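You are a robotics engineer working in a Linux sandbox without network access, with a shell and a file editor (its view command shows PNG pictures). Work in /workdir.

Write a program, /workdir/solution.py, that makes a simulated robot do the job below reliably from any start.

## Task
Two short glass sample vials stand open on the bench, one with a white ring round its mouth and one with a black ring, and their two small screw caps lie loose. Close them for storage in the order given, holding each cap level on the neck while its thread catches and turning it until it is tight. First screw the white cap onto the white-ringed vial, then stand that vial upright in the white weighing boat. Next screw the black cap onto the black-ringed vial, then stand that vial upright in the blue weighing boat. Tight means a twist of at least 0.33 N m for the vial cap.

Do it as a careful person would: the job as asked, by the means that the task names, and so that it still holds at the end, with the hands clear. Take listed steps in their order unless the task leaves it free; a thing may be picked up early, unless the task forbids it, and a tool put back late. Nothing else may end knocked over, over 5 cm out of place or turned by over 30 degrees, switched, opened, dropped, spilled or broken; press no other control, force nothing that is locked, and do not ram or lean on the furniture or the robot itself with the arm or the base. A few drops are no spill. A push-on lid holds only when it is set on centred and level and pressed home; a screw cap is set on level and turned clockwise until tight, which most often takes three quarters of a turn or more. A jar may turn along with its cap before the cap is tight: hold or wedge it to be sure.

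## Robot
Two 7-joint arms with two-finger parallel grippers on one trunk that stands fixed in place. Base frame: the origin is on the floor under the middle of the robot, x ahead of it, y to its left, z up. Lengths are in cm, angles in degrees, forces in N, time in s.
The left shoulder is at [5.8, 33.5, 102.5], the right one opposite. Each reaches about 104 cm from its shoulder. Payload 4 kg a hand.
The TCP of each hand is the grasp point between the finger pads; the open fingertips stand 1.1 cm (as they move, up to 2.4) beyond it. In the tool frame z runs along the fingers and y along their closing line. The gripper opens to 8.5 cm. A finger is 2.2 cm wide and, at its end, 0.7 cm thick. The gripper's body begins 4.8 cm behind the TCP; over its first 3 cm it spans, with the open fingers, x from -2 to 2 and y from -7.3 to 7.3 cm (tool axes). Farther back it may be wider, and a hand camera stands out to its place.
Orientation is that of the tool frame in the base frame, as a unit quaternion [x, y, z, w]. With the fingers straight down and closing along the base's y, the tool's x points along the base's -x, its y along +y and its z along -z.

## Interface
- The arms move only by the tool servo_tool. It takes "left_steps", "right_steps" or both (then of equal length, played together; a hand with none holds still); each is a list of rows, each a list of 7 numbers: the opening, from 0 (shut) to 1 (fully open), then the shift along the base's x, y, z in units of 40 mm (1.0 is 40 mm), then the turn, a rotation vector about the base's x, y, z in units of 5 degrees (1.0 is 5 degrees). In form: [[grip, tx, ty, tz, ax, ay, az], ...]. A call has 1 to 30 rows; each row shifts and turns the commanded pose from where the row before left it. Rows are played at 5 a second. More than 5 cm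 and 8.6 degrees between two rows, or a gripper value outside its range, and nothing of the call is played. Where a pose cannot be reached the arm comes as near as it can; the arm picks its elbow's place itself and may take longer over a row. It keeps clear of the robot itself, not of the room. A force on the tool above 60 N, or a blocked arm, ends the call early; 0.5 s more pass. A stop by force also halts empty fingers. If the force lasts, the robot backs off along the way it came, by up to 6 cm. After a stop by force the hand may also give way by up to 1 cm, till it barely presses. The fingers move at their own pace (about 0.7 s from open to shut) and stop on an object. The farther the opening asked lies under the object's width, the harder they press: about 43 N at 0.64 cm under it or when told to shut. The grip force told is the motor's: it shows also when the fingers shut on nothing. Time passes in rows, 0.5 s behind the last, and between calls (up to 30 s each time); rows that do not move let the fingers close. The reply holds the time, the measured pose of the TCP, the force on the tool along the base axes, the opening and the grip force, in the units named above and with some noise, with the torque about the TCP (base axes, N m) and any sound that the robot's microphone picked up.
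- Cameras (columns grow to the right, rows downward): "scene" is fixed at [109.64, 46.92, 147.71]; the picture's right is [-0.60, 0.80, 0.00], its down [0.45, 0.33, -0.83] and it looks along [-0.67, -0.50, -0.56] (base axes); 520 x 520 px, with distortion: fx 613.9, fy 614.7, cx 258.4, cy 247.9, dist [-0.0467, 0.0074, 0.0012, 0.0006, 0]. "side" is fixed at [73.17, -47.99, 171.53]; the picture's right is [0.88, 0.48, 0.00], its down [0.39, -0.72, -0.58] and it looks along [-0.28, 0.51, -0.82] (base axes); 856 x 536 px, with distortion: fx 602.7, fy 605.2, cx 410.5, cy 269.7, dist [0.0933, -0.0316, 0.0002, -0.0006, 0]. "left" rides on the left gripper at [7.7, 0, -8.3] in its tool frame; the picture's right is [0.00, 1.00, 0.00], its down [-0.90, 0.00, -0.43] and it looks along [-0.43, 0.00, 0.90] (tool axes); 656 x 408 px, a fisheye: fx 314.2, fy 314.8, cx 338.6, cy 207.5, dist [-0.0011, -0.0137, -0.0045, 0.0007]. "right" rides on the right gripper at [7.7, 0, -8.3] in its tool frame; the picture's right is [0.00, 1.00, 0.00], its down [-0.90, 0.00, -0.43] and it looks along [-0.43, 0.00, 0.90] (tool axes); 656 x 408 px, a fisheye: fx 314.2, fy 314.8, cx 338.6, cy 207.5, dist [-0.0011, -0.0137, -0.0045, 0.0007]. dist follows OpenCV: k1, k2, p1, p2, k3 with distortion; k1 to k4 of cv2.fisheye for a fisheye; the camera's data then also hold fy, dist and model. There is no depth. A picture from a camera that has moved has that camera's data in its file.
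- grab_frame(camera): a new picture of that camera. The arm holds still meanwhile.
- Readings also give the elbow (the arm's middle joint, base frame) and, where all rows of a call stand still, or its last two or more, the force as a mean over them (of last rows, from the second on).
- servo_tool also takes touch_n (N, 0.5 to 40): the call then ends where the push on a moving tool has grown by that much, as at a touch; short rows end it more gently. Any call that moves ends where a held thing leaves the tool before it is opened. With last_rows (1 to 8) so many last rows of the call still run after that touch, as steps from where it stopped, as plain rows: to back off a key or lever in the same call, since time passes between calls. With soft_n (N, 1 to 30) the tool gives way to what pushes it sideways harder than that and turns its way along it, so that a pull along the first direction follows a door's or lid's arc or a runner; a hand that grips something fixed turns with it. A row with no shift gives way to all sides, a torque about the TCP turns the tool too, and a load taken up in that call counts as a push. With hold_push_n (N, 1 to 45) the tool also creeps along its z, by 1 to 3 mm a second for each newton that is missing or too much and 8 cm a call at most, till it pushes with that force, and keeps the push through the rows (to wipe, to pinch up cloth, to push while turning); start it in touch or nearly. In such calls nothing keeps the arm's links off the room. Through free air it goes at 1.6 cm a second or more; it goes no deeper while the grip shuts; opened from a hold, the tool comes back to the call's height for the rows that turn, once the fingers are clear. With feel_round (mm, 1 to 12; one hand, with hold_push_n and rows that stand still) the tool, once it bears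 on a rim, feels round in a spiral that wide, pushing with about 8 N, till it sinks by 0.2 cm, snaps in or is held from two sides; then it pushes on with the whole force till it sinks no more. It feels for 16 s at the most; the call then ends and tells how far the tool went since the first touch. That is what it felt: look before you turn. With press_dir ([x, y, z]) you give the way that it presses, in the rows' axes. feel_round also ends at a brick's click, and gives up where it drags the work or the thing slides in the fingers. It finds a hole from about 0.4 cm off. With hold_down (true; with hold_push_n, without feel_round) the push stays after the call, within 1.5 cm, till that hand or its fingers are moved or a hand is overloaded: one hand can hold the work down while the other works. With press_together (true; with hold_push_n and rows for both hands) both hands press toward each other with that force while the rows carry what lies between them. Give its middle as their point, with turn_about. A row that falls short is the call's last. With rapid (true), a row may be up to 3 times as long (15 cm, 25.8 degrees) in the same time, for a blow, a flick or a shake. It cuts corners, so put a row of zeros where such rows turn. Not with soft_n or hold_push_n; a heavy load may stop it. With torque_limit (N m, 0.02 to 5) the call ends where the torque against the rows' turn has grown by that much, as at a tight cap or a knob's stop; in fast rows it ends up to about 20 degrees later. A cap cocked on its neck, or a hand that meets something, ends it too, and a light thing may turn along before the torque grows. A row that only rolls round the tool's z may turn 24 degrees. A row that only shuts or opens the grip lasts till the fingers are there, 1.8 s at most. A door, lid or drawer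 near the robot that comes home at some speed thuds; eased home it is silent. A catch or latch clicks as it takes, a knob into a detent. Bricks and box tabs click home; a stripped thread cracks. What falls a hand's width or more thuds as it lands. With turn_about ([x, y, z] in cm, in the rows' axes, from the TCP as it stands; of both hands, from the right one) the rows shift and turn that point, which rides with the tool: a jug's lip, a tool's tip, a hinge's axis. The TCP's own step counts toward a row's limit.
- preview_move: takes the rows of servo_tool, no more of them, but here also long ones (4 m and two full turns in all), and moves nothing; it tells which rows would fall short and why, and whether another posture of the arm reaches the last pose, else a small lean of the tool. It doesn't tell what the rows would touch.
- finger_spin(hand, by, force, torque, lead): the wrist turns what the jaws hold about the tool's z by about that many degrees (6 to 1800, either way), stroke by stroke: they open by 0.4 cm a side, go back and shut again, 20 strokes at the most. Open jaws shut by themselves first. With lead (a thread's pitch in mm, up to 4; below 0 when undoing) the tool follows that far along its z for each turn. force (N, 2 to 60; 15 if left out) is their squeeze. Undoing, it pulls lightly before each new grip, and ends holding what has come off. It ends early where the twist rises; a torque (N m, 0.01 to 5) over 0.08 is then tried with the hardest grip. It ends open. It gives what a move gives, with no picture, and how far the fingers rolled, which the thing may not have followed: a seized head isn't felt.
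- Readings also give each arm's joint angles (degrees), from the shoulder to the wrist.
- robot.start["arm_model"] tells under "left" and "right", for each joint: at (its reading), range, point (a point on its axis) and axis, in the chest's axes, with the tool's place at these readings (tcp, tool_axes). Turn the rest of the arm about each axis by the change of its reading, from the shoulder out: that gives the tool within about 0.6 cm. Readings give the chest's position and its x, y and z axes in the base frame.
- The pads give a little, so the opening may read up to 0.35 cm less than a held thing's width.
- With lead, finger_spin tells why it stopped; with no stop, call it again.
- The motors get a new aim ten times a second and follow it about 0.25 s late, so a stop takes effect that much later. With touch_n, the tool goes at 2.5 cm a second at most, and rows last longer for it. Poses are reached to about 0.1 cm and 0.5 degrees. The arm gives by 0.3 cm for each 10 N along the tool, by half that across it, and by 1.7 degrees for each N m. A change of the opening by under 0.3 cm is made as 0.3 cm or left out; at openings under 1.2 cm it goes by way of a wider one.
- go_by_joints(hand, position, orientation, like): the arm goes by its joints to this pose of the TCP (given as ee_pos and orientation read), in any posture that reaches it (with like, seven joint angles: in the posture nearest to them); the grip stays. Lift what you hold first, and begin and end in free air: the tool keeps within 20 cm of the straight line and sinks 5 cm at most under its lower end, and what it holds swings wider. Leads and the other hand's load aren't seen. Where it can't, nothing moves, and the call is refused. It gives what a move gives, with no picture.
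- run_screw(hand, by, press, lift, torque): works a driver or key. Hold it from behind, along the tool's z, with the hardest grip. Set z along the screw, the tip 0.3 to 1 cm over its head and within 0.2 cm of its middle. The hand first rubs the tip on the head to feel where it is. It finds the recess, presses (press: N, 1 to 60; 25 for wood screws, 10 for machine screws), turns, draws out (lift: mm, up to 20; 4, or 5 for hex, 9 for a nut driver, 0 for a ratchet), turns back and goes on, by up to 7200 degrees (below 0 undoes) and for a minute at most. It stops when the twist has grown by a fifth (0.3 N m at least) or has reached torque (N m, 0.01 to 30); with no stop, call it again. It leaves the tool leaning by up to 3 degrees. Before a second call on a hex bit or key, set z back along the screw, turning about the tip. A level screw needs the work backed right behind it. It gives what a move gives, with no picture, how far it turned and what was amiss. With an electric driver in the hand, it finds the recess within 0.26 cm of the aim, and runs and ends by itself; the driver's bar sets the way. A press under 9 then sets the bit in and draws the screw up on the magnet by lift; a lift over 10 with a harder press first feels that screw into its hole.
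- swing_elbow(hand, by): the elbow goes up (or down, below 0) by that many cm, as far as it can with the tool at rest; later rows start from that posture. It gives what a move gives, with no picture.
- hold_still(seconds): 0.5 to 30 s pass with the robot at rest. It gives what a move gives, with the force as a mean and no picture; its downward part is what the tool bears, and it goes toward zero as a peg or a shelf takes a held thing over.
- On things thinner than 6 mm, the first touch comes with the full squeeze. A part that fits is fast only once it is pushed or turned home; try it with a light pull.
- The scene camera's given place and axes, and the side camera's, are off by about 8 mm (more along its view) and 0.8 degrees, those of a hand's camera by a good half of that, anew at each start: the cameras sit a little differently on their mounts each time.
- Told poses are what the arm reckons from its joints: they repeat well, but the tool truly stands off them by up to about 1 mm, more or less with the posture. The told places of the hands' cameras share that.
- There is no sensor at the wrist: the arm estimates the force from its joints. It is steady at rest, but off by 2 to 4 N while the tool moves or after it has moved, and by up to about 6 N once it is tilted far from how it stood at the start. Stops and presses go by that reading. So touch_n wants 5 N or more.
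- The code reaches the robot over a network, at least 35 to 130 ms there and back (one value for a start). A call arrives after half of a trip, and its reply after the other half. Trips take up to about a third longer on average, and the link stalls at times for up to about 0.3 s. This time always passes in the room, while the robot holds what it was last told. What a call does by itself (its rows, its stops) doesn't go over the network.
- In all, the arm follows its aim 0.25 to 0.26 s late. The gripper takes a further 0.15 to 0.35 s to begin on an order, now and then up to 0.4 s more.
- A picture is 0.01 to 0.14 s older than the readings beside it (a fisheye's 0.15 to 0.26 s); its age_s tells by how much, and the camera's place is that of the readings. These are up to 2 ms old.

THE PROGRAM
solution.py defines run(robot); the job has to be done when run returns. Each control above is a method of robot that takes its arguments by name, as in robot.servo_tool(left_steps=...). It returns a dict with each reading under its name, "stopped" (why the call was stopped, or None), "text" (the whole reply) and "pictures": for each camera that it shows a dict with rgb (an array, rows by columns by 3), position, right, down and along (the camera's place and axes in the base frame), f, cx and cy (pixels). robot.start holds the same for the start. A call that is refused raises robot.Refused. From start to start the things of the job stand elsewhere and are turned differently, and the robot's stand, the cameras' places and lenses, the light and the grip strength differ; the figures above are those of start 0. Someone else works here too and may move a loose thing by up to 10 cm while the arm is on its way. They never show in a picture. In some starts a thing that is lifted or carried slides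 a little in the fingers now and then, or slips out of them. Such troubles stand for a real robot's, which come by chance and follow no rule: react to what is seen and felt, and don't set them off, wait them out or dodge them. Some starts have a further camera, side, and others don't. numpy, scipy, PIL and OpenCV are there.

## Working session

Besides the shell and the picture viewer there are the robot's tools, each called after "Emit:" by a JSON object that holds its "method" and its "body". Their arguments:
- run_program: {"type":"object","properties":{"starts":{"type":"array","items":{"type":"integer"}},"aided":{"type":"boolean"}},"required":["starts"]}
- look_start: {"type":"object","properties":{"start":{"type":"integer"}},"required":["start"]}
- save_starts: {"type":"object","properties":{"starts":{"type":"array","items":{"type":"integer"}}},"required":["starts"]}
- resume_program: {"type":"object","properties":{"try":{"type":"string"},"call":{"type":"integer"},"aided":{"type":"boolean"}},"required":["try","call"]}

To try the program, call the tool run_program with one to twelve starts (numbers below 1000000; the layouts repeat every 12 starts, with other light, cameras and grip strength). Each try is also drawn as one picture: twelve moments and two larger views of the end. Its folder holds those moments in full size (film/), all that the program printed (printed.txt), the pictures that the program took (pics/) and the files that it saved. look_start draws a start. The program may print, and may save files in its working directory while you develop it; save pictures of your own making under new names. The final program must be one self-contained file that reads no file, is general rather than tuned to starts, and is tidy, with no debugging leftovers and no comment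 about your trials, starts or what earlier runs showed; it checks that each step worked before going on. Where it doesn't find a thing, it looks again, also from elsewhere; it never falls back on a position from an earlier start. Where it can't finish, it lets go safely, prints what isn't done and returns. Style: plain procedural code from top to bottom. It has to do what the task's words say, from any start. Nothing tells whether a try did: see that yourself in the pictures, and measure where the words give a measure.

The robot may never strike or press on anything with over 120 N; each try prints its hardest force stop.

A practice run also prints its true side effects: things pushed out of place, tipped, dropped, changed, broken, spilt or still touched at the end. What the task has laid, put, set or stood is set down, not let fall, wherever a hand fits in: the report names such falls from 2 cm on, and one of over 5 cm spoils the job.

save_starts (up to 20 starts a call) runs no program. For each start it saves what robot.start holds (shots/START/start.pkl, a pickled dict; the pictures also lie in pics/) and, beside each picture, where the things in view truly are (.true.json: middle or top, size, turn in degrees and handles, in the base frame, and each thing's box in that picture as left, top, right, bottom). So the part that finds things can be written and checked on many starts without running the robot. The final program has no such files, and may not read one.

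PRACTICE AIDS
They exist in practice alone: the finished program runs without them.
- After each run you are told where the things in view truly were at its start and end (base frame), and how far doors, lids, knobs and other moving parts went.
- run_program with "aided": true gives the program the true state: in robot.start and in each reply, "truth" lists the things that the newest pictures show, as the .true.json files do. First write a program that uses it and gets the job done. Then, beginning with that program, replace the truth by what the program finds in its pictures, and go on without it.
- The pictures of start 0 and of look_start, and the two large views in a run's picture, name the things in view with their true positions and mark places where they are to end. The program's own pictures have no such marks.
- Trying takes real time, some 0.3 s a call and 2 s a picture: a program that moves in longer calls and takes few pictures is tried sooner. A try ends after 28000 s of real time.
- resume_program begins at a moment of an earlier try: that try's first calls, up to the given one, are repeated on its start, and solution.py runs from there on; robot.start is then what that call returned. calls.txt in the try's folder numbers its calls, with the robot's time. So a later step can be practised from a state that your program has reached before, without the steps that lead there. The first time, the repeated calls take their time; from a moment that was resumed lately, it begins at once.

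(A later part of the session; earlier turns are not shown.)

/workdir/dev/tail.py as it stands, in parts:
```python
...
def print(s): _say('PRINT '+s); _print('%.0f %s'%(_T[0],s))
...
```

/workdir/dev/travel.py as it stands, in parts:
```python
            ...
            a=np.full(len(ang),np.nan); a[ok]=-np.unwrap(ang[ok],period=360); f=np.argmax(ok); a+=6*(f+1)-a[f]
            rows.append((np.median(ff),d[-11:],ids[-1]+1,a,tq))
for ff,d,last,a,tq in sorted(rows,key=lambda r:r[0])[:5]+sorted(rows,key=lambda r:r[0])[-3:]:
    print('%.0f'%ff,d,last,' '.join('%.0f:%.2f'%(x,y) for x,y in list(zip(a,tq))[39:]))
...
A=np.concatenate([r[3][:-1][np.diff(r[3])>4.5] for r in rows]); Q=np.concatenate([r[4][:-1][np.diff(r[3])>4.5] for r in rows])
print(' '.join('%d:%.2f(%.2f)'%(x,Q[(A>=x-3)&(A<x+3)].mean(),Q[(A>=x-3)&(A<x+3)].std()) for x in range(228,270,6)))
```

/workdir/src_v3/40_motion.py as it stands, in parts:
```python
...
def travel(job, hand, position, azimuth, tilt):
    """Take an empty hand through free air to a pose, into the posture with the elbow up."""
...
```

```bash
cd /workdir && python - <<'E' > o1.txt
import sys
sys.argv=['x','10','11','12','17','19']
s=open('dev/travel.py').read().split("for ff,d,last,a,tq in sorted")[0]
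s=s.replace("rows.append((np.median(ff),d[-11:],ids[-1]+1,a,tq))","rows.append((np.median(ff),d[-11:],ids[-1]+1,a,tq,[q for q in T[:i] if 'seat_cap' in q][-1].split(',')[1]))")
exec(s)
for col in('white','black'):
    rr=[r for r in rows if r[5]==col]
    A=np.concatenate([r[3][1:][np.diff(r[3])>4.5] for r in rr]); Q=np.concatenate([r[4][1:][np.diff(r[3])>4.5] for r in rr])
    print(col,len(rr),' '.join('%d:%.2f(%.2f)'%(x,Q[(A>=x-3)&(A<x+3)].mean(),Q[(A>=x-3)&(A<x+3)].std()) for x in range(233,272,6)))
    print('  final',sorted(int(r[3][np.isfinite(r[3])][-1]) for r in rr)[:14],'peak',np.round(np.sort([r[4].max() for r in rr])[[0,1,2,len(rr)//2,-3,-2,-1]],2))
    for lay in range(12):
        q=[r for r in rr if int(r[1].split('start')[1])%12==lay]
        if not q: continue
        A=np.concatenate([r[3][1:][np.diff(r[3])>4.5] for r in q]); Q=np.concatenate([r[4][1:][np.diff(r[3])>4.5] for r in q]); m=(A>246)&(A<269.5)
        print('  L%d n%d top %.2f'%(lay,len(q),27*np.sum((A[m]-243)*Q[m])/np.sum((A[m]-243)**2)),end='')
    print()
E
cat o1.txt; grep -c . runs/017_start69/calls.txt; grep -n -B1 "> clear_hands" runs/017_start69/trace.txt | grep -A1 servo | cut -c1-130 | head -30; grep -ih "sound\|crack\|click" runs/01[0-9]_*/trace.txt | cut -c1-250 | sed 's/.*!!//' | sort | uniq -c | sort -rn | head -5
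```

```text
white 59 233:0.01(0.07) 239:-0.01(0.09) 245:0.07(0.08) 251:0.22(0.08) 257:0.35(0.08) 263:0.49(0.08) 269:0.60(0.08)
  final [262, 264, 265, 267, 267, 268, 268, 268, 268, 269, 269, 269, 269, 270] peak [0.5  0.54 0.54 0.68 0.79 0.82 0.92]
  L0 n5 top 0.66  L1 n5 top 0.68  L2 n5 top 0.67  L3 n5 top 0.70  L4 n5 top 0.77  L5 n5 top 0.74  L6 n5 top 0.65  L7 n4 top 0.79  L8 n5 top 0.71  L9 n5 top 0.68  L10 n5 top 0.66  L11 n5 top 0.74
black 44 233:0.00(0.08) 239:0.01(0.07) 245:-0.00(0.07) 251:0.08(0.07) 257:0.14(0.09) 263:0.21(0.07) 269:0.22(0.07)
  final [270, 270, 270, 271, 271, 271, 271, 271, 271, 271, 271, 271, 271, 271] peak [0.54 0.55 0.55 0.68 0.91 0.93 0.95]
  L0 n4 top 0.18  L1 n4 top 0.29  L2 n4 top 0.26  L3 n3 top 0.21  L4 n3 top 0.29  L5 n4 top 0.25  L6 n4 top 0.23  L7 n3 top 0.30  L8 n4 top 0.20  L9 n4 top 0.30  L10 n3 top 0.29  L11 n4 top 0.27
409
99-  63.9    #27 servo l [66.74,12.12,91.0] R(-19,15) w3.81 F[-0.5,-0.8,0.6] T0.16 J[30,42,22,74,-20,52,14] oT0.05 ff0.0
100:  63.9 > clear_hands()
--
153- 116.9    #58 servo l [68.9,23.98,88.65] R(-8,5) w3.51 F[0.2,0.3,-0.2] T0.34 J[16,48,16,63,-14,65,8] oT0.04 ff0.0
154: 116.9 > clear_hands()
--
288- 287.2    #162 servo l [66.94,11.93,93.72] R(33,0) w2.44 F[0.7,-2.1,0.9] T0.79 J[22,52,10,45,-8,84,-48] oT-0.84 ff43.4
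289: 287.2 > clear_hands()
--
347- 348.9    #197 servo l [83.97,6.21,91.07] R(-19,30) w3.81 F[0.5,-0.6,-1.3] T0.15 J[17,60,-7,42,8,49,-3] oT0.08 ff0.0
348: 348.9 > clear_hands()
--
395- 395.2    #224 servo r [68.74,-22.04,90.68] R(10,15) w3.77 F[0.7,-0.4,3.3] T0.17 J[19,41,16,76,-15,50,10] oT0.01 ff0.1
396: 395.2 > clear_hands()
--
449- 447.0    #255 servo r [69.0,-16.07,88.64] R(75,5) w3.51 F[1.2,0.5,1.8] T0.41 J[13,53,0,52,-5,73,64] oT0.12 ff0.0
450: 447.0 > clear_hands()
--
584- 616.3    #359 servo r [69.1,-21.97,93.69] R(-46,0) w2.44 F[1.2,0.4,5.1] T0.84 J[18,52,24,47,-19,84,-46] oT-0.85 ff44.3
585: 616.3 > clear_hands()
--
643- 677.5    #394 servo r [63.04,-5.0,91.21] R(26,0) w3.77 F[0.7,-0.5,2.3] T0.1 J[26,51,1,51,0,78,1] oT0.02 ff0.1
644: 677.5 > clear_hands()
```

```bash
cd /workdir && cmp solution.py sol_020.bak && cmp solution.py runs/020_start96/solution.py && echo same; python -c "print([n%12 for n in [4812,17305,52214,90135,123460,250001,333342,478123,600008,714285,876550,999995]])"
```

```text
same
[0, 1, 2, 3, 4, 5, 6, 7, 8, 9, 10, 11]
```

Emit:
{"method": "run_program", "body": {"starts": [4812,17305,52214,90135,123460,250001,333342,478123,600008,714285,876550,999995]}}

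```text
start 4812: the program ran to its end; ended at 531 s after 305 calls; force stops 0; side effects: none; picture: runs/021_start4812/film.png
truly, at the start (base frame, cm): vial middle [63.5, 26.4, 89.0], turned -28.0 degrees; weighing boat middle [76.6, 10.6, 87.0], turned -144.0 degrees; vial middle [56.7, -28.8, 89.0], turned -7.0 degrees; weighing boat middle [60.3, 2.4, 87.0], turned -30.0 degrees; vial cap middle [67.0, -18.0, 86.6], turned -90.0 degrees
truly, at the end (base frame, cm): vial middle [85.2, 7.6, 89.4], turned -43.0 degrees; weighing boat middle [85.1, 7.5, 87.0], turned -145.0 degrees; vial middle [60.6, 2.5, 89.4], turned 20.0 degrees; weighing boat middle [60.3, 2.4, 87.0], turned -30.0 degrees; vial cap middle [85.0, 50.0, 95.3], turned -90.0 degrees; tall vial middle [85.0, 50.0, 90.8], turned -90.0 degrees; stirring rod middle [83.0, -30.0, 86.3], turned -88.0 degrees; teaspoon middle [84.0, 28.0, 86.7], turned -86.0 degrees; vial cap middle [60.6, 2.5, 92.1], turned -9.0 degrees
truly, parts that move: balance tare button slides from 0 (shut) to 2 (open) mm: -0 at the start, -0 to -0 on the way, -0 at the end; pellet press power button slides from 0 (shut) to 2 (open) mm: -0 at the start, -0 to -0 on the way, -0 at the end; pellet press release button slides from 0 (shut) to 2 (open) mm: -0 at the start, -0 to -0 on the way, -0 at the end; pellet press start button slides from 0 (shut) to 2 (open) mm: -0 at the start, -0 to -0 on the way, -0 at the end; pellet press guard door turns from 0 (shut) to 115 (open) degrees: 0 at the start, 0 to 0 on the way, 0 at the end; mixer cup slides from 0 (shut) to 3 (open) mm: -0 at the start, -0 to -0 on the way, -0 at the end; balance right door slides from 0 (shut) to 150 (open) mm: 0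 at the start, 0 to 0 on the way, 0 at the end; top bench unit drawer slides from 0 (shut) to 475 (open) mm: 0 at the start, 0 to 0 on the way, 0 at the end
Both vials are closed tight and stand in their boats.

start 17305: the program ran to its end; ended at 665 s after 405 calls; force stops 0; side effects: none; picture: runs/021_start17305/film.png
truly, at the start (base frame, cm): vial middle [64.8, 25.2, 89.0], turned -164.0 degrees; weighing boat middle [85.1, 6.7, 87.0], turned 97.0 degrees; vial middle [73.0, 18.7, 89.0], turned 123.0 degrees; weighing boat middle [86.8, 19.4, 87.0], turned 163.0 degrees; vial cap middle [77.0, -13.0, 86.6], turned -90.0 degrees
truly, at the end (base frame, cm): vial middle [85.1, 6.7, 89.4], turned 167.0 degrees; weighing boat middle [85.1, 6.7, 87.0], turned 97.0 degrees; vial middle [86.9, 19.4, 89.4], turned 112.0 degrees; weighing boat middle [86.8, 19.4, 87.0], turned 163.0 degrees
truly, parts that move: pellet press power button slides from 0 (shut) to 2 (open) mm: -0 at the start, -0 to -0 on the way, -0 at the end; mixer cup slides from 0 (shut) to 3 (open) mm: -0 at the start, -0 to -0 on the way, -0 at the end; balance tare button slides from 0 (shut) to 2 (open) mm: -0 at the start, -0 to -0 on the way, -0 at the end; pellet press release button slides from 0 (shut) to 2 (open) mm: -0 at the start, -0 to -0 on the way, -0 at the end; balance right door slides from 0 (shut) to 150 (open) mm: 0 at the start, 0 to 0 on the way, 0 at the end; pellet press start button slides from 0 (shut) to 2 (open) mm: -0 at the start, -0 to -0 on the way, -0 at the end; balance sliding lid slides from 0 (shut) to 150 (open) mm: 0 at the start, 0 to 0 on the way, 0 at the end
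Both vials are closed tight and stand in their boats.

start 52214: the program ran to its end; ended at 748 s after 425 calls; force stops 0; side effects: none; picture: runs/021_start52214/film.png
truly, at the start (base frame, cm): vial middle [79.4, 0.1, 89.0], turned 163.0 degrees; weighing boat middle [79.3, -9.0, 87.0], turned -33.0 degrees; vial middle [68.5, 2.0, 89.0], turned 127.0 degrees; weighing boat middle [77.9, -25.6, 87.0], turned 142.0 degrees; vial cap middle [72.0, 18.0, 86.6], turned -90.0 degrees; vial cap middle [72.0, -18.0, 86.6], turned -90.0 degrees
truly, at the end (base frame, cm): vial middle [79.3, -9.0, 89.4], turned 150.0 degrees; weighing boat middle [79.3, -9.0, 87.0], turned -33.0 degrees; vial middle [78.1, -25.6, 89.4], turned 84.0 degrees; weighing boat middle [77.9, -25.6, 87.0], turned 142.0 degrees; vial cap middle [78.1, -25.6, 92.1], turned -52.0 degrees; vial cap middle [90.0, 50.0, 95.3], turned -90.0 degrees
truly, parts that move: balance tare button slides from 0 (shut) to 2 (open) mm: -0 at the start, -0 to -0 on the way, -0 at the end; pellet press power button slides from 0 (shut) to 2 (open) mm: -0 at the start, -0 to -0 on the way, -0 at the end; pellet press release button slides from 0 (shut) to 2 (open) mm: -0 at the start, -0 to -0 on the way, -0 at the end; pellet press start button slides from 0 (shut) to 2 (open) mm: -0 at the start, -0 to -0 on the way, -0 at the end; pellet press guard door turns from 0 (shut) to 115 (open) degrees: 0 at the start, 0 to 0 on the way, 0 at the end; mixer cup slides from 0 (shut) to 3 (open) mm: -0 at the start, -0 to -0 on the way, -0 at the end; balance right door slides from 0 (shut) to 150 (open) mm: 0 at the start, 0 to 0 on the way, 0 at the end; pellet press ram slides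 from 0 (shut) to 10 (open) mm: -0 at the start, -0 to -0 on the way, -0 at the end
Both vials are closed tight and stand in their boats.

start 90135: the program ran to its end; ended at 638 s after 393 calls; force stops 0; side effects: none; picture: runs/021_start90135/film.png
truly, at the start (base frame, cm): vial middle [73.5, -0.5, 89.0], turned 101.0 degrees; weighing boat middle [83.7, -4.4, 87.0], turned 164.0 degrees; vial middle [63.3, -21.7, 89.0], turned -59.0 degrees; weighing boat middle [76.0, -14.6, 87.0], turned -176.0 degrees; vial cap middle [72.0, 13.0, 86.6], turned -90.0 degrees
truly, at the end (base frame, cm): vial middle [83.7, -4.4, 89.4], turned 93.0 degrees; weighing boat middle [83.7, -4.4, 87.0], turned 165.0 degrees; vial middle [76.0, -14.6, 89.4], turned -59.0 degrees; weighing boat middle [76.0, -14.6, 87.0], turned -176.0 degrees; vial cap middle [76.0, -14.6, 92.1], turned -37.0 degrees; vial cap middle [90.0, 45.0, 95.3], turned -90.0 degrees; tall vial middle [90.0, 45.0, 90.8], turned -90.0 degrees
truly, parts that move: pellet press power button slides from 0 (shut) to 2 (open) mm: -0 at the start, -0 to -0 on the way, -0 at the end; balance tare button slides from 0 (shut) to 2 (open) mm: -0 at the start, -0 to -0 on the way, -0 at the end; pellet press release button slides from 0 (shut) to 2 (open) mm: -0 at the start, -0 to -0 on the way, -0 at the end; mixer cup slides from 0 (shut) to 3 (open) mm: -0 at the start, -0 to -0 on the way, -0 at the end; pellet press start button slides from 0 (shut) to 2 (open) mm: -0 at the start, -0 to -0 on the way, -0 at the end; pellet press guard door turns from 0 (shut) to 115 (open) degrees: 0 at the start, 0 to 0 on the way, 0 at the end; balance right door slides from 0 (shut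) to 150 (open) mm: 0 at the start, 0 to 0 on the way, 0 at the end
Both vials are closed tight and stand in their boats.

start 123460: the program ran to its end; ended at 674 s after 400 calls; force stops 0; side effects: none; picture: runs/021_start123460/film.png
truly, at the start (base frame, cm): vial middle [83.8, -2.0, 89.0], turned -50.0 degrees; weighing boat middle [62.8, 21.5, 87.0], turned 25.0 degrees; vial middle [61.0, 10.7, 89.0], turned 64.0 degrees; weighing boat middle [74.8, 3.9, 87.0], turned -66.0 degrees; vial cap middle [72.0, -18.0, 86.6], turned -90.0 degrees; vial cap middle [72.0, 18.0, 86.6], turned -90.0 degrees
truly, at the end (base frame, cm): vial middle [62.9, 21.5, 89.4], turned -28.0 degrees; weighing boat middle [62.9, 21.5, 87.0], turned 25.0 degrees; vial middle [74.9, 3.8, 89.4], turned 50.0 degrees; weighing boat middle [74.7, 3.9, 87.0], turned -66.0 degrees; vial cap middle [62.9, 21.5, 92.1], turned -75.0 degrees; vial cap middle [90.0, 50.0, 95.3], turned -90.0 degrees
truly, parts that move: balance tare button slides from 0 (shut) to 2 (open) mm: -0 at the start, -0 to -0 on the way, -0 at the end; pellet press power button slides from 0 (shut) to 2 (open) mm: -0 at the start, -0 to -0 on the way, -0 at the end; pellet press release button slides from 0 (shut) to 2 (open) mm: -0 at the start, -0 to -0 on the way, -0 at the end; pellet press start button slides from 0 (shut) to 2 (open) mm: -0 at the start, -0 to -0 on the way, -0 at the end; pellet press guard door turns from 0 (shut) to 115 (open) degrees: 0 at the start, 0 to 0 on the way, 0 at the end; mixer cup slides from 0 (shut) to 3 (open) mm: -0 at the start, -0 to -0 on the way, -0 at the end; pellet press ram slides from 0 (shut) to 10 (open) mm: -0 at the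 start, -0 to -0 on the way, -0 at the end
Both vials are closed tight and stand in their boats.

start 250001: the program ran to its end; ended at 593 s after 335 calls; force stops 0; side effects: none; picture: runs/021_start250001/film.png
truly, at the start (base frame, cm): vial middle [63.9, 8.0, 89.0], turned 126.0 degrees; weighing boat middle [57.0, 9.7, 87.0], turned -94.0 degrees; vial middle [56.0, -2.4, 89.0], turned 121.0 degrees; weighing boat middle [69.0, -6.0, 87.0], turned 116.0 degrees; vial cap middle [67.0, -18.0, 86.6], turned -90.0 degrees
truly, at the end (base frame, cm): vial middle [57.1, 9.5, 89.4], turned 126.0 degrees; weighing boat middle [57.0, 9.7, 87.0], turned -94.0 degrees; vial middle [69.2, -5.9, 89.4], turned 92.0 degrees; weighing boat middle [69.0, -6.0, 87.0], turned 116.0 degrees; vial cap middle [57.1, 9.5, 92.1], turned 87.0 degrees; vial cap middle [85.0, 50.0, 95.3], turned -90.0 degrees; tall vial middle [85.0, 50.0, 90.8], turned -90.0 degrees; stirring rod middle [83.0, -30.0, 86.3], turned -88.0 degrees; teaspoon middle [84.0, 28.0, 86.7], turned -86.0 degrees; vial cap middle [69.2, -5.9, 92.1], turned -18.0 degrees
truly, parts that move: balance tare button slides from 0 (shut) to 2 (open) mm: -0 at the start, -0 to -0 on the way, -0 at the end; pellet press power button slides from 0 (shut) to 2 (open) mm: -0 at the start, -0 to -0 on the way, -0 at the end; pellet press release button slides from 0 (shut) to 2 (open) mm: -0 at the start, -0 to -0 on the way, -0 at the end; pellet press start button slides from 0 (shut) to 2 (open) mm: -0 at the start, -0 to -0 on the way, -0 at the end; pellet press guard door turns from 0 (shut) to 115 (open) degrees: 0 at the start, 0 to 0 on the way, 0 at the end; mixer cup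 slides from 0 (shut) to 3 (open) mm: -0 at the start, -0 to -0 on the way, -0 at the end; balance right door slides from 0 (shut) to 150 (open) mm: 0 at the start, 0 to 0 on the way, 0 at the end
Both vials are closed tight and stand in their boats.

start 333342: the program ran to its end; ended at 732 s after 418 calls; force stops 0; side effects: none; picture: runs/021_start333342/film.png
truly, at the start (base frame, cm): vial middle [76.8, 9.5, 89.0], turned -50.0 degrees; weighing boat middle [74.0, -1.6, 87.0], turned 129.0 degrees; vial middle [59.7, -14.9, 89.0], turned -53.0 degrees; weighing boat middle [62.4, -6.7, 87.0], turned -115.0 degrees; vial cap middle [72.0, 13.0, 86.6], turned -90.0 degrees
truly, at the end (base frame, cm): vial middle [74.0, -1.6, 89.4], turned -59.0 degrees; weighing boat middle [74.0, -1.6, 87.0], turned 129.0 degrees; vial middle [62.4, -6.7, 89.4], turned -49.0 degrees; weighing boat middle [62.4, -6.7, 87.0], turned -115.0 degrees; vial cap middle [62.4, -6.7, 92.1], turned -8.0 degrees; vial cap middle [90.0, 45.0, 95.3], turned -90.0 degrees; tall vial middle [90.0, 45.0, 90.8], turned -90.0 degrees
truly, parts that move: pellet press power button slides from 0 (shut) to 2 (open) mm: -0 at the start, -0 to -0 on the way, -0 at the end; balance tare button slides from 0 (shut) to 2 (open) mm: -0 at the start, -0 to -0 on the way, -0 at the end; pellet press release button slides from 0 (shut) to 2 (open) mm: -0 at the start, -0 to -0 on the way, -0 at the end; mixer cup slides from 0 (shut) to 3 (open) mm: -0 at the start, -0 to -0 on the way, -0 at the end; pellet press start button slides from 0 (shut) to 2 (open) mm: -0 at the start, -0 to -0 on the way, -0 at the end; pellet press guard door turns from 0 (shut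) to 115 (open) degrees: 0 at the start, 0 to 0 on the way, 0 at the end; balance right door slides from 0 (shut) to 150 (open) mm: 0 at the start, 0 to 0 on the way, 0 at the end
Both vials are closed tight and stand in their boats.

start 478123: the program ran to its end; ended at 594 s after 356 calls; force stops 0; side effects: none; picture: runs/021_start478123/film.png
truly, at the start (base frame, cm): vial middle [80.5, 17.1, 89.0], turned 14.0 degrees; weighing boat middle [77.7, -3.0, 87.0], turned -137.0 degrees; vial middle [65.1, -7.3, 89.0], turned 165.0 degrees; weighing boat middle [79.7, -17.2, 87.0], turned -130.0 degrees; vial cap middle [72.0, 13.0, 86.6], turned -90.0 degrees; vial cap middle [72.0, -23.0, 86.6], turned -90.0 degrees
truly, at the end (base frame, cm): vial middle [77.6, -3.0, 89.4], turned -1.0 degrees; weighing boat middle [77.7, -3.0, 87.0], turned -137.0 degrees; vial middle [79.9, -17.2, 89.4], turned 147.0 degrees; weighing boat middle [79.7, -17.2, 87.0], turned -130.0 degrees; vial cap middle [90.0, 45.0, 95.3], turned -90.0 degrees; vial cap middle [79.9, -17.2, 92.1], turned -31.0 degrees; tall vial middle [90.0, 45.0, 90.8], turned -90.0 degrees
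truly, parts that move: pellet press power button slides from 0 (shut) to 2 (open) mm: -0 at the start, -0 to -0 on the way, -0 at the end; balance tare button slides from 0 (shut) to 2 (open) mm: -0 at the start, -0 to -0 on the way, -0 at the end; pellet press release button slides from 0 (shut) to 2 (open) mm: -0 at the start, -0 to -0 on the way, -0 at the end; mixer cup slides from 0 (shut) to 3 (open) mm: -0 at the start, -0 to -0 on the way, -0 at the end; pellet press start button slides from 0 (shut) to 2 (open) mm: -0 at the start, -0 to -0 on the way, -0 at the end; pellet press guard door turns from 0 (shut) to 115 (open) degrees: 0 at the start, 0 to 0 on the way, 0 at the end; balance right door slides from 0 (shut) to 150 (open) mm: 0 at the start, 0 to 0 on the way, 0 at the end; balance left door slides from 0 (shut) to 150 (open) mm: 0 at the start, 0 to 0 on the way, 0 at the end
Both vials are closed tight and stand in their boats.

start 600008: the program ran to its end; ended at 516 s after 306 calls; force stops 0; side effects: none; picture: runs/021_start600008/film.png
truly, at the start (base frame, cm): vial middle [69.5, 22.2, 89.0], turned 3.0 degrees; weighing boat middle [63.7, 6.8, 87.0], turned 128.0 degrees; vial middle [67.9, -28.4, 89.0], turned 150.0 degrees; weighing boat middle [67.9, -8.2, 87.0], turned 74.0 degrees; vial cap middle [67.0, -18.0, 86.6], turned -90.0 degrees
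truly, at the end (base frame, cm): vial middle [63.9, 6.8, 89.4], turned -10.0 degrees; weighing boat middle [63.8, 6.8, 87.0], turned 128.0 degrees; vial middle [68.0, -8.1, 89.4], turned 165.0 degrees; weighing boat middle [67.9, -8.2, 87.0], turned 74.0 degrees; vial cap middle [85.0, 50.0, 95.3], turned -90.0 degrees; tall vial middle [85.0, 50.0, 90.8], turned -90.0 degrees; vial cap middle [63.9, 6.8, 92.1], turned -3.0 degrees; vial cap middle [68.0, -8.1, 92.1], turned -13.0 degrees; stirring rod middle [83.0, -30.0, 86.3], turned -88.0 degrees; teaspoon middle [84.0, 28.0, 86.7], turned -86.0 degrees
truly, parts that move: balance tare button slides from 0 (shut) to 2 (open) mm: -0 at the start, -0 to -0 on the way, -0 at the end; pellet press power button slides from 0 (shut) to 2 (open) mm: -0 at the start, -0 to -0 on the way, -0 at the end; pellet press release button slides from 0 (shut) to 2 (open) mm: -0 at the start, -0 to -0 on the way, -0 at the end; pellet press start button slides from 0 (shut) to 2 (open) mm: -0 at the start, -0 to -0 on the way, -0 at the end; pellet press guard door turns from 0 (shut) to 115 (open) degrees: 0 at the start, 0 to 0 on the way, 0 at the end; mixer cup slides from 0 (shut) to 3 (open) mm: -0 at the start, -0 to -0 on the way, -0 at the end; balance right door slides from 0 (shut) to 150 (open) mm: 0 at the start, 0 to 0 on the way, 0 at the end; pellet press ram slides from 0 (shut) to 10 (open) mm: -0 at the start, -0 to -0 on the way, -0 at the end
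Both vials are closed tight and stand in their boats.

start 714285: the program ran to its end; ended at 568 s after 329 calls; force stops 0; side effects: none; picture: runs/021_start714285/film.png
truly, at the start (base frame, cm): vial middle [74.1, 2.1, 89.0], turned -60.0 degrees; weighing boat middle [84.6, 5.8, 87.0], turned 153.0 degrees; vial middle [79.3, -15.4, 89.0], turned -122.0 degrees; weighing boat middle [62.9, -5.1, 87.0], turned -179.0 degrees; vial cap middle [72.0, -13.0, 86.6], turned -90.0 degrees; vial cap middle [72.0, 23.0, 86.6], turned -90.0 degrees
truly, at the end (base frame, cm): vial middle [84.7, 5.8, 89.4], turned -69.0 degrees; weighing boat middle [84.7, 5.8, 87.0], turned 153.0 degrees; vial middle [69.2, -22.0, 89.0], turned -126.0 degrees; weighing boat middle [62.9, -5.1, 87.0], turned -179.0 degrees; vial cap middle [72.0, -13.0, 86.6], turned -90.0 degrees; vial cap middle [90.0, 55.0, 95.3], turned -90.0 degrees
truly, parts that move: balance tare button slides from 0 (shut) to 2 (open) mm: -0 at the start, -0 to -0 on the way, -0 at the end; pellet press power button slides from 0 (shut) to 2 (open) mm: -0 at the start, -0 to -0 on the way, -0 at the end; pellet press release button slides from 0 (shut) to 2 (open) mm: -0 at the start, -0 to -0 on the way, -0 at the end; pellet press start button slides from 0 (shut) to 2 (open) mm: -0 at the start, -0 to -0 on the way, -0 at the end; mixer cup slides from 0 (shut) to 3 (open) mm: -0 at the start, -0 to -0 on the way, -0 at the end; pellet press guard door turns from 0 (shut) to 115 (open) degrees: 0 at the start, 0 to 0 on the way, 0 at the end; balance right door slides from 0 (shut) to 150 (open) mm: 0 at the start, 0 to 0 on the way, 0 at the end; balance left door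 slides from 0 (shut) to 150 (open) mm: 0 at the start, 0 to 0 on the way, 0 at the end
Setback: the white closed cannot be found.
Setback: the white closed cannot be found.
Setback: the white closed is not where it was seen.
Setback: the white closed has been moved.
Not done: the white-ringed vial does not stand in the white boat.
Not done: the black-ringed vial is not closed and does not stand in the blue boat.

start 876550: the program ran to its end; ended at 536 s after 307 calls; force stops 0; side effects: none; picture: runs/021_start876550/film.png
truly, at the start (base frame, cm): vial middle [55.7, 28.0, 89.0], turned 134.0 degrees; weighing boat middle [70.6, 7.6, 87.0], turned 96.0 degrees; vial middle [65.9, -23.8, 89.0], turned -84.0 degrees; weighing boat middle [73.5, -1.8, 87.0], turned -179.0 degrees; vial cap middle [67.0, -18.0, 86.6], turned -90.0 degrees; vial cap middle [67.0, 18.0, 86.6], turned -90.0 degrees
truly, at the end (base frame, cm): vial middle [70.7, 7.8, 89.4], turned 108.0 degrees; weighing boat middle [70.6, 7.6, 87.0], turned 96.0 degrees; vial middle [73.8, -1.7, 89.4], turned -75.0 degrees; weighing boat middle [73.5, -1.8, 87.0], turned -179.0 degrees; vial cap middle [85.0, 50.0, 95.3], turned -90.0 degrees; tall vial middle [85.0, 50.0, 90.8], turned -90.0 degrees; stirring rod middle [83.0, -30.0, 86.3], turned -88.0 degrees; vial cap middle [70.7, 7.8, 92.1], turned 69.0 degrees; teaspoon middle [84.0, 28.0, 86.7], turned -86.0 degrees
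truly, parts that move: balance tare button slides from 0 (shut) to 2 (open) mm: -0 at the start, -0 to -0 on the way, -0 at the end; pellet press power button slides from 0 (shut) to 2 (open) mm: -0 at the start, -0 to -0 on the way, -0 at the end; pellet press release button slides from 0 (shut) to 2 (open) mm: -0 at the start, -0 to -0 on the way, -0 at the end; pellet press start button slides from 0 (shut) to 2 (open) mm: -0 at the start, -0 to -0 on the way, -0 at the end; pellet press guard door turns from 0 (shut) to 115 (open) degrees: 0 at the start, 0 to 0 on the way, 0 at the end; mixer cup slides from 0 (shut) to 3 (open) mm: -0 at the start, -0 to -0 on the way, -0 at the end; balance right door slides from 0 (shut) to 150 (open) mm: 0 at the start, 0 to 0 on the way, 0 at the end; pellet press ram slides from 0 (shut) to 10 (open) mm: -0 at the start, -0 to -0 on the way, -0 at the end
Both vials are closed tight and stand in their boats.

start 999995: the program ran to its end; ended at 566 s after 336 calls; force stops 0; side effects: none; picture: runs/021_start999995/film.png
truly, at the start (base frame, cm): vial middle [65.5, 37.3, 89.0], turned -88.0 degrees; weighing boat middle [76.4, 6.4, 87.0], turned -163.0 degrees; vial middle [63.5, -18.0, 89.0], turned 100.0 degrees; weighing boat middle [80.7, 16.4, 87.0], turned 96.0 degrees; vial cap middle [72.0, 23.0, 86.6], turned -90.0 degrees
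truly, at the end (base frame, cm): vial middle [76.4, 6.5, 89.4], turned -112.0 degrees; weighing boat middle [76.4, 6.4, 87.0], turned -163.0 degrees; vial middle [81.0, 16.5, 89.4], turned 119.0 degrees; weighing boat middle [80.7, 16.5, 87.0], turned 96.0 degrees; vial cap middle [81.0, 16.5, 92.1], turned -9.0 degrees; vial cap middle [90.0, 55.0, 95.3], turned -90.0 degrees
truly, parts that move: balance tare button slides from 0 (shut) to 2 (open) mm: -0 at the start, -0 to -0 on the way, -0 at the end; pellet press power button slides from 0 (shut) to 2 (open) mm: -0 at the start, -0 to -0 on the way, -0 at the end; pellet press release button slides from 0 (shut) to 2 (open) mm: -0 at the start, -0 to -0 on the way, -0 at the end; pellet press start button slides from 0 (shut) to 2 (open) mm: -0 at the start, -0 to -0 on the way, -0 at the end; mixer cup slides from 0 (shut) to 3 (open) mm: -0 at the start, -0 to -0 on the way, -0 at the end; pellet press guard door turns from 0 (shut) to 115 (open) degrees: 0 at the start, 0 to 0 on the way, 0 at the end; balance right door slides from 0 (shut) to 150 (open) mm: 0 at the start, 0 to 0 on the way, 0 at the end; top bench unit drawer slides from 0 (shut) to 475 (open) mm: 0 at the start, 0 to 0 on the way, 0 at the end
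Both vials are closed tight and stand in their boats.
```

```bash
cd /workdir && ls runs | tail -15 && ls runs/021_start714285 && cat runs/021_start714285/printed.txt && cat runs/021_start714285/calls.txt | tail -80 && ls runs/021_start714285/pics
```

```text
020_start97
020_start98
020_start99
021_start123460
021_start17305
021_start250001
021_start333342
021_start478123
021_start4812
021_start52214
021_start600008
021_start714285
021_start876550
021_start90135
021_start999995
calls.txt
film
film.png
pics
printed.txt
solution.py
Setback: the white closed cannot be found.
Setback: the white closed cannot be found.
Setback: the white closed is not where it was seen.
Setback: the white closed has been moved.
Not done: the white-ringed vial does not stand in the white boat.
Not done: the black-ringed vial is not closed and does not stand in the blue boat.
250 419.9 s servo_tool
251 420.0 s grab_frame
252 420.0 s grab_frame
253 424.6 s go_by_joints
254 427.6 s go_by_joints
255 435.0 s go_by_joints
256 439.4 s go_by_joints
257 440.6 s servo_tool
258 440.6 s grab_frame
259 440.7 s grab_frame
260 442.7 s servo_tool
261 442.7 s grab_frame
262 442.8 s grab_frame
263 444.8 s servo_tool
264 444.8 s grab_frame
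265 444.9 s grab_frame
266 449.1 s go_by_joints
267 452.3 s go_by_joints
268 457.4 s go_by_joints
269 461.8 s go_by_joints
270 463.0 s servo_tool
271 463.1 s grab_frame
272 463.1 s grab_frame
273 465.1 s servo_tool
274 465.1 s grab_frame
275 465.2 s grab_frame
276 467.2 s servo_tool
277 467.2 s grab_frame
278 467.3 s grab_frame
279 471.8 s go_by_joints
280 475.3 s go_by_joints
281 482.8 s go_by_joints
282 486.8 s go_by_joints
283 488.0 s servo_tool
284 488.1 s grab_frame
285 488.1 s grab_frame
286 490.1 s servo_tool
287 490.2 s grab_frame
288 490.2 s grab_frame
289 492.2 s servo_tool
290 492.3 s grab_frame
291 492.3 s grab_frame
292 496.7 s go_by_joints
293 499.7 s go_by_joints
294 504.7 s go_by_joints
295 508.6 s go_by_joints
296 509.7 s servo_tool
297 509.8 s grab_frame
298 509.9 s grab_frame
299 511.8 s servo_tool
300 511.9 s grab_frame
301 511.9 s grab_frame
302 514.7 s servo_tool
303 514.7 s grab_frame
304 514.8 s grab_frame
305 519.3 s go_by_joints
306 522.9 s go_by_joints
307 531.0 s go_by_joints
308 532.4 s servo_tool
309 532.4 s grab_frame
310 534.0 s servo_tool
311 537.3 s go_by_joints
312 539.1 s go_by_joints
313 543.3 s go_by_joints
314 545.1 s servo_tool
315 545.1 s grab_frame
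316 545.2 s grab_frame
317 547.2 s servo_tool
318 547.2 s grab_frame
319 547.3 s grab_frame
320 549.3 s servo_tool
321 549.3 s grab_frame
322 549.4 s grab_frame
323 553.8 s go_by_joints
324 556.7 s go_by_joints
325 562.2 s go_by_joints
326 563.6 s servo_tool
327 563.6 s grab_frame
328 565.2 s servo_tool
329 567.8 s go_by_joints
000_left.json
000_left.png
000_right.json
000_right.png
000_scene.json
000_scene.png
000_side.json
000_side.png
009_left.json
009_left.png
010_right.json
010_right.png
012_left.json
012_left.png
013_right.json
013_right.png
016_left.json
016_left.png
017_right.json
017_right.png
024_left.json
024_left.png
026_left.json
026_left.png
044_left.json
044_left.png
045_right.json
045_right.png
047_left.json
047_left.png
048_right.json
048_right.png
050_left.json
050_left.png
051_right.json
051_right.png
058_left.json
058_left.png
060_left.json
060_left.png
066_left.json
066_left.png
082_left.json
082_left.png
083_right.json
083_right.png
085_left.json
085_left.png
086_right.json
086_right.png
088_left.json
088_left.png
089_right.json
089_right.png
096_left.json
096_left.png
098_left.json
098_left.png
104_left.json
104_left.png
108_left.json
108_left.png
112_right.json
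112_right.png
114_right.json
114_right.png
119_left.json
119_left.png
206_left.json
206_left.png
207_right.json
207_right.png
209_left.json
209_left.png
210_right.json
210_right.png
212_left.json
212_left.png
213_right.json
213_right.png
219_left.json
219_left.png
221_left.json
221_left.png
226_left.json
226_left.png
229_left.json
229_left.png
240_left.json
240_left.png
241_right.json
241_right.png
243_left.json
243_left.png
244_right.json
244_right.png
246_left.json
246_left.png
247_right.json
247_right.png
253_right.json
253_right.png
255_right.json
255_right.png
269_left.json
269_left.png
270_right.json
270_right.png
272_left.json
272_left.png
273_right.json
273_right.png
275_left.json
275_left.png
276_right.json
276_right.png
283_left.json
283_left.png
284_right.json
284_right.png
286_left.json
286_left.png
287_right.json
287_right.png
289_left.json
289_left.png
290_right.json
290_right.png
297_left.json
297_left.png
298_right.json
298_right.png
300_left.json
300_left.png
301_right.json
301_right.png
303_left.json
303_left.png
304_right.json
304_right.png
311_left.json
311_left.png
312_right.json
312_right.png
314_left.json
314_left.png
315_right.json
315_right.png
317_left.json
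317_left.png
318_right.json
318_right.png
325_left.json
325_left.png
326_right.json
326_right.png
328_left.json
328_left.png
329_right.json
329_right.png
331_left.json
331_left.png
332_right.json
332_right.png
338_left.json
338_left.png
339_right.json
339_right.png
341_left.json
341_left.png
342_right.json
342_right.png
345_left.json
345_left.png
346_right.json
346_right.png
351_left.json
351_left.png
358_left.json
358_left.png
359_right.json
359_right.png
361_left.json
361_left.png
362_right.json
362_right.png
364_left.json
364_left.png
365_right.json
365_right.png
370_right.json
370_right.png
```

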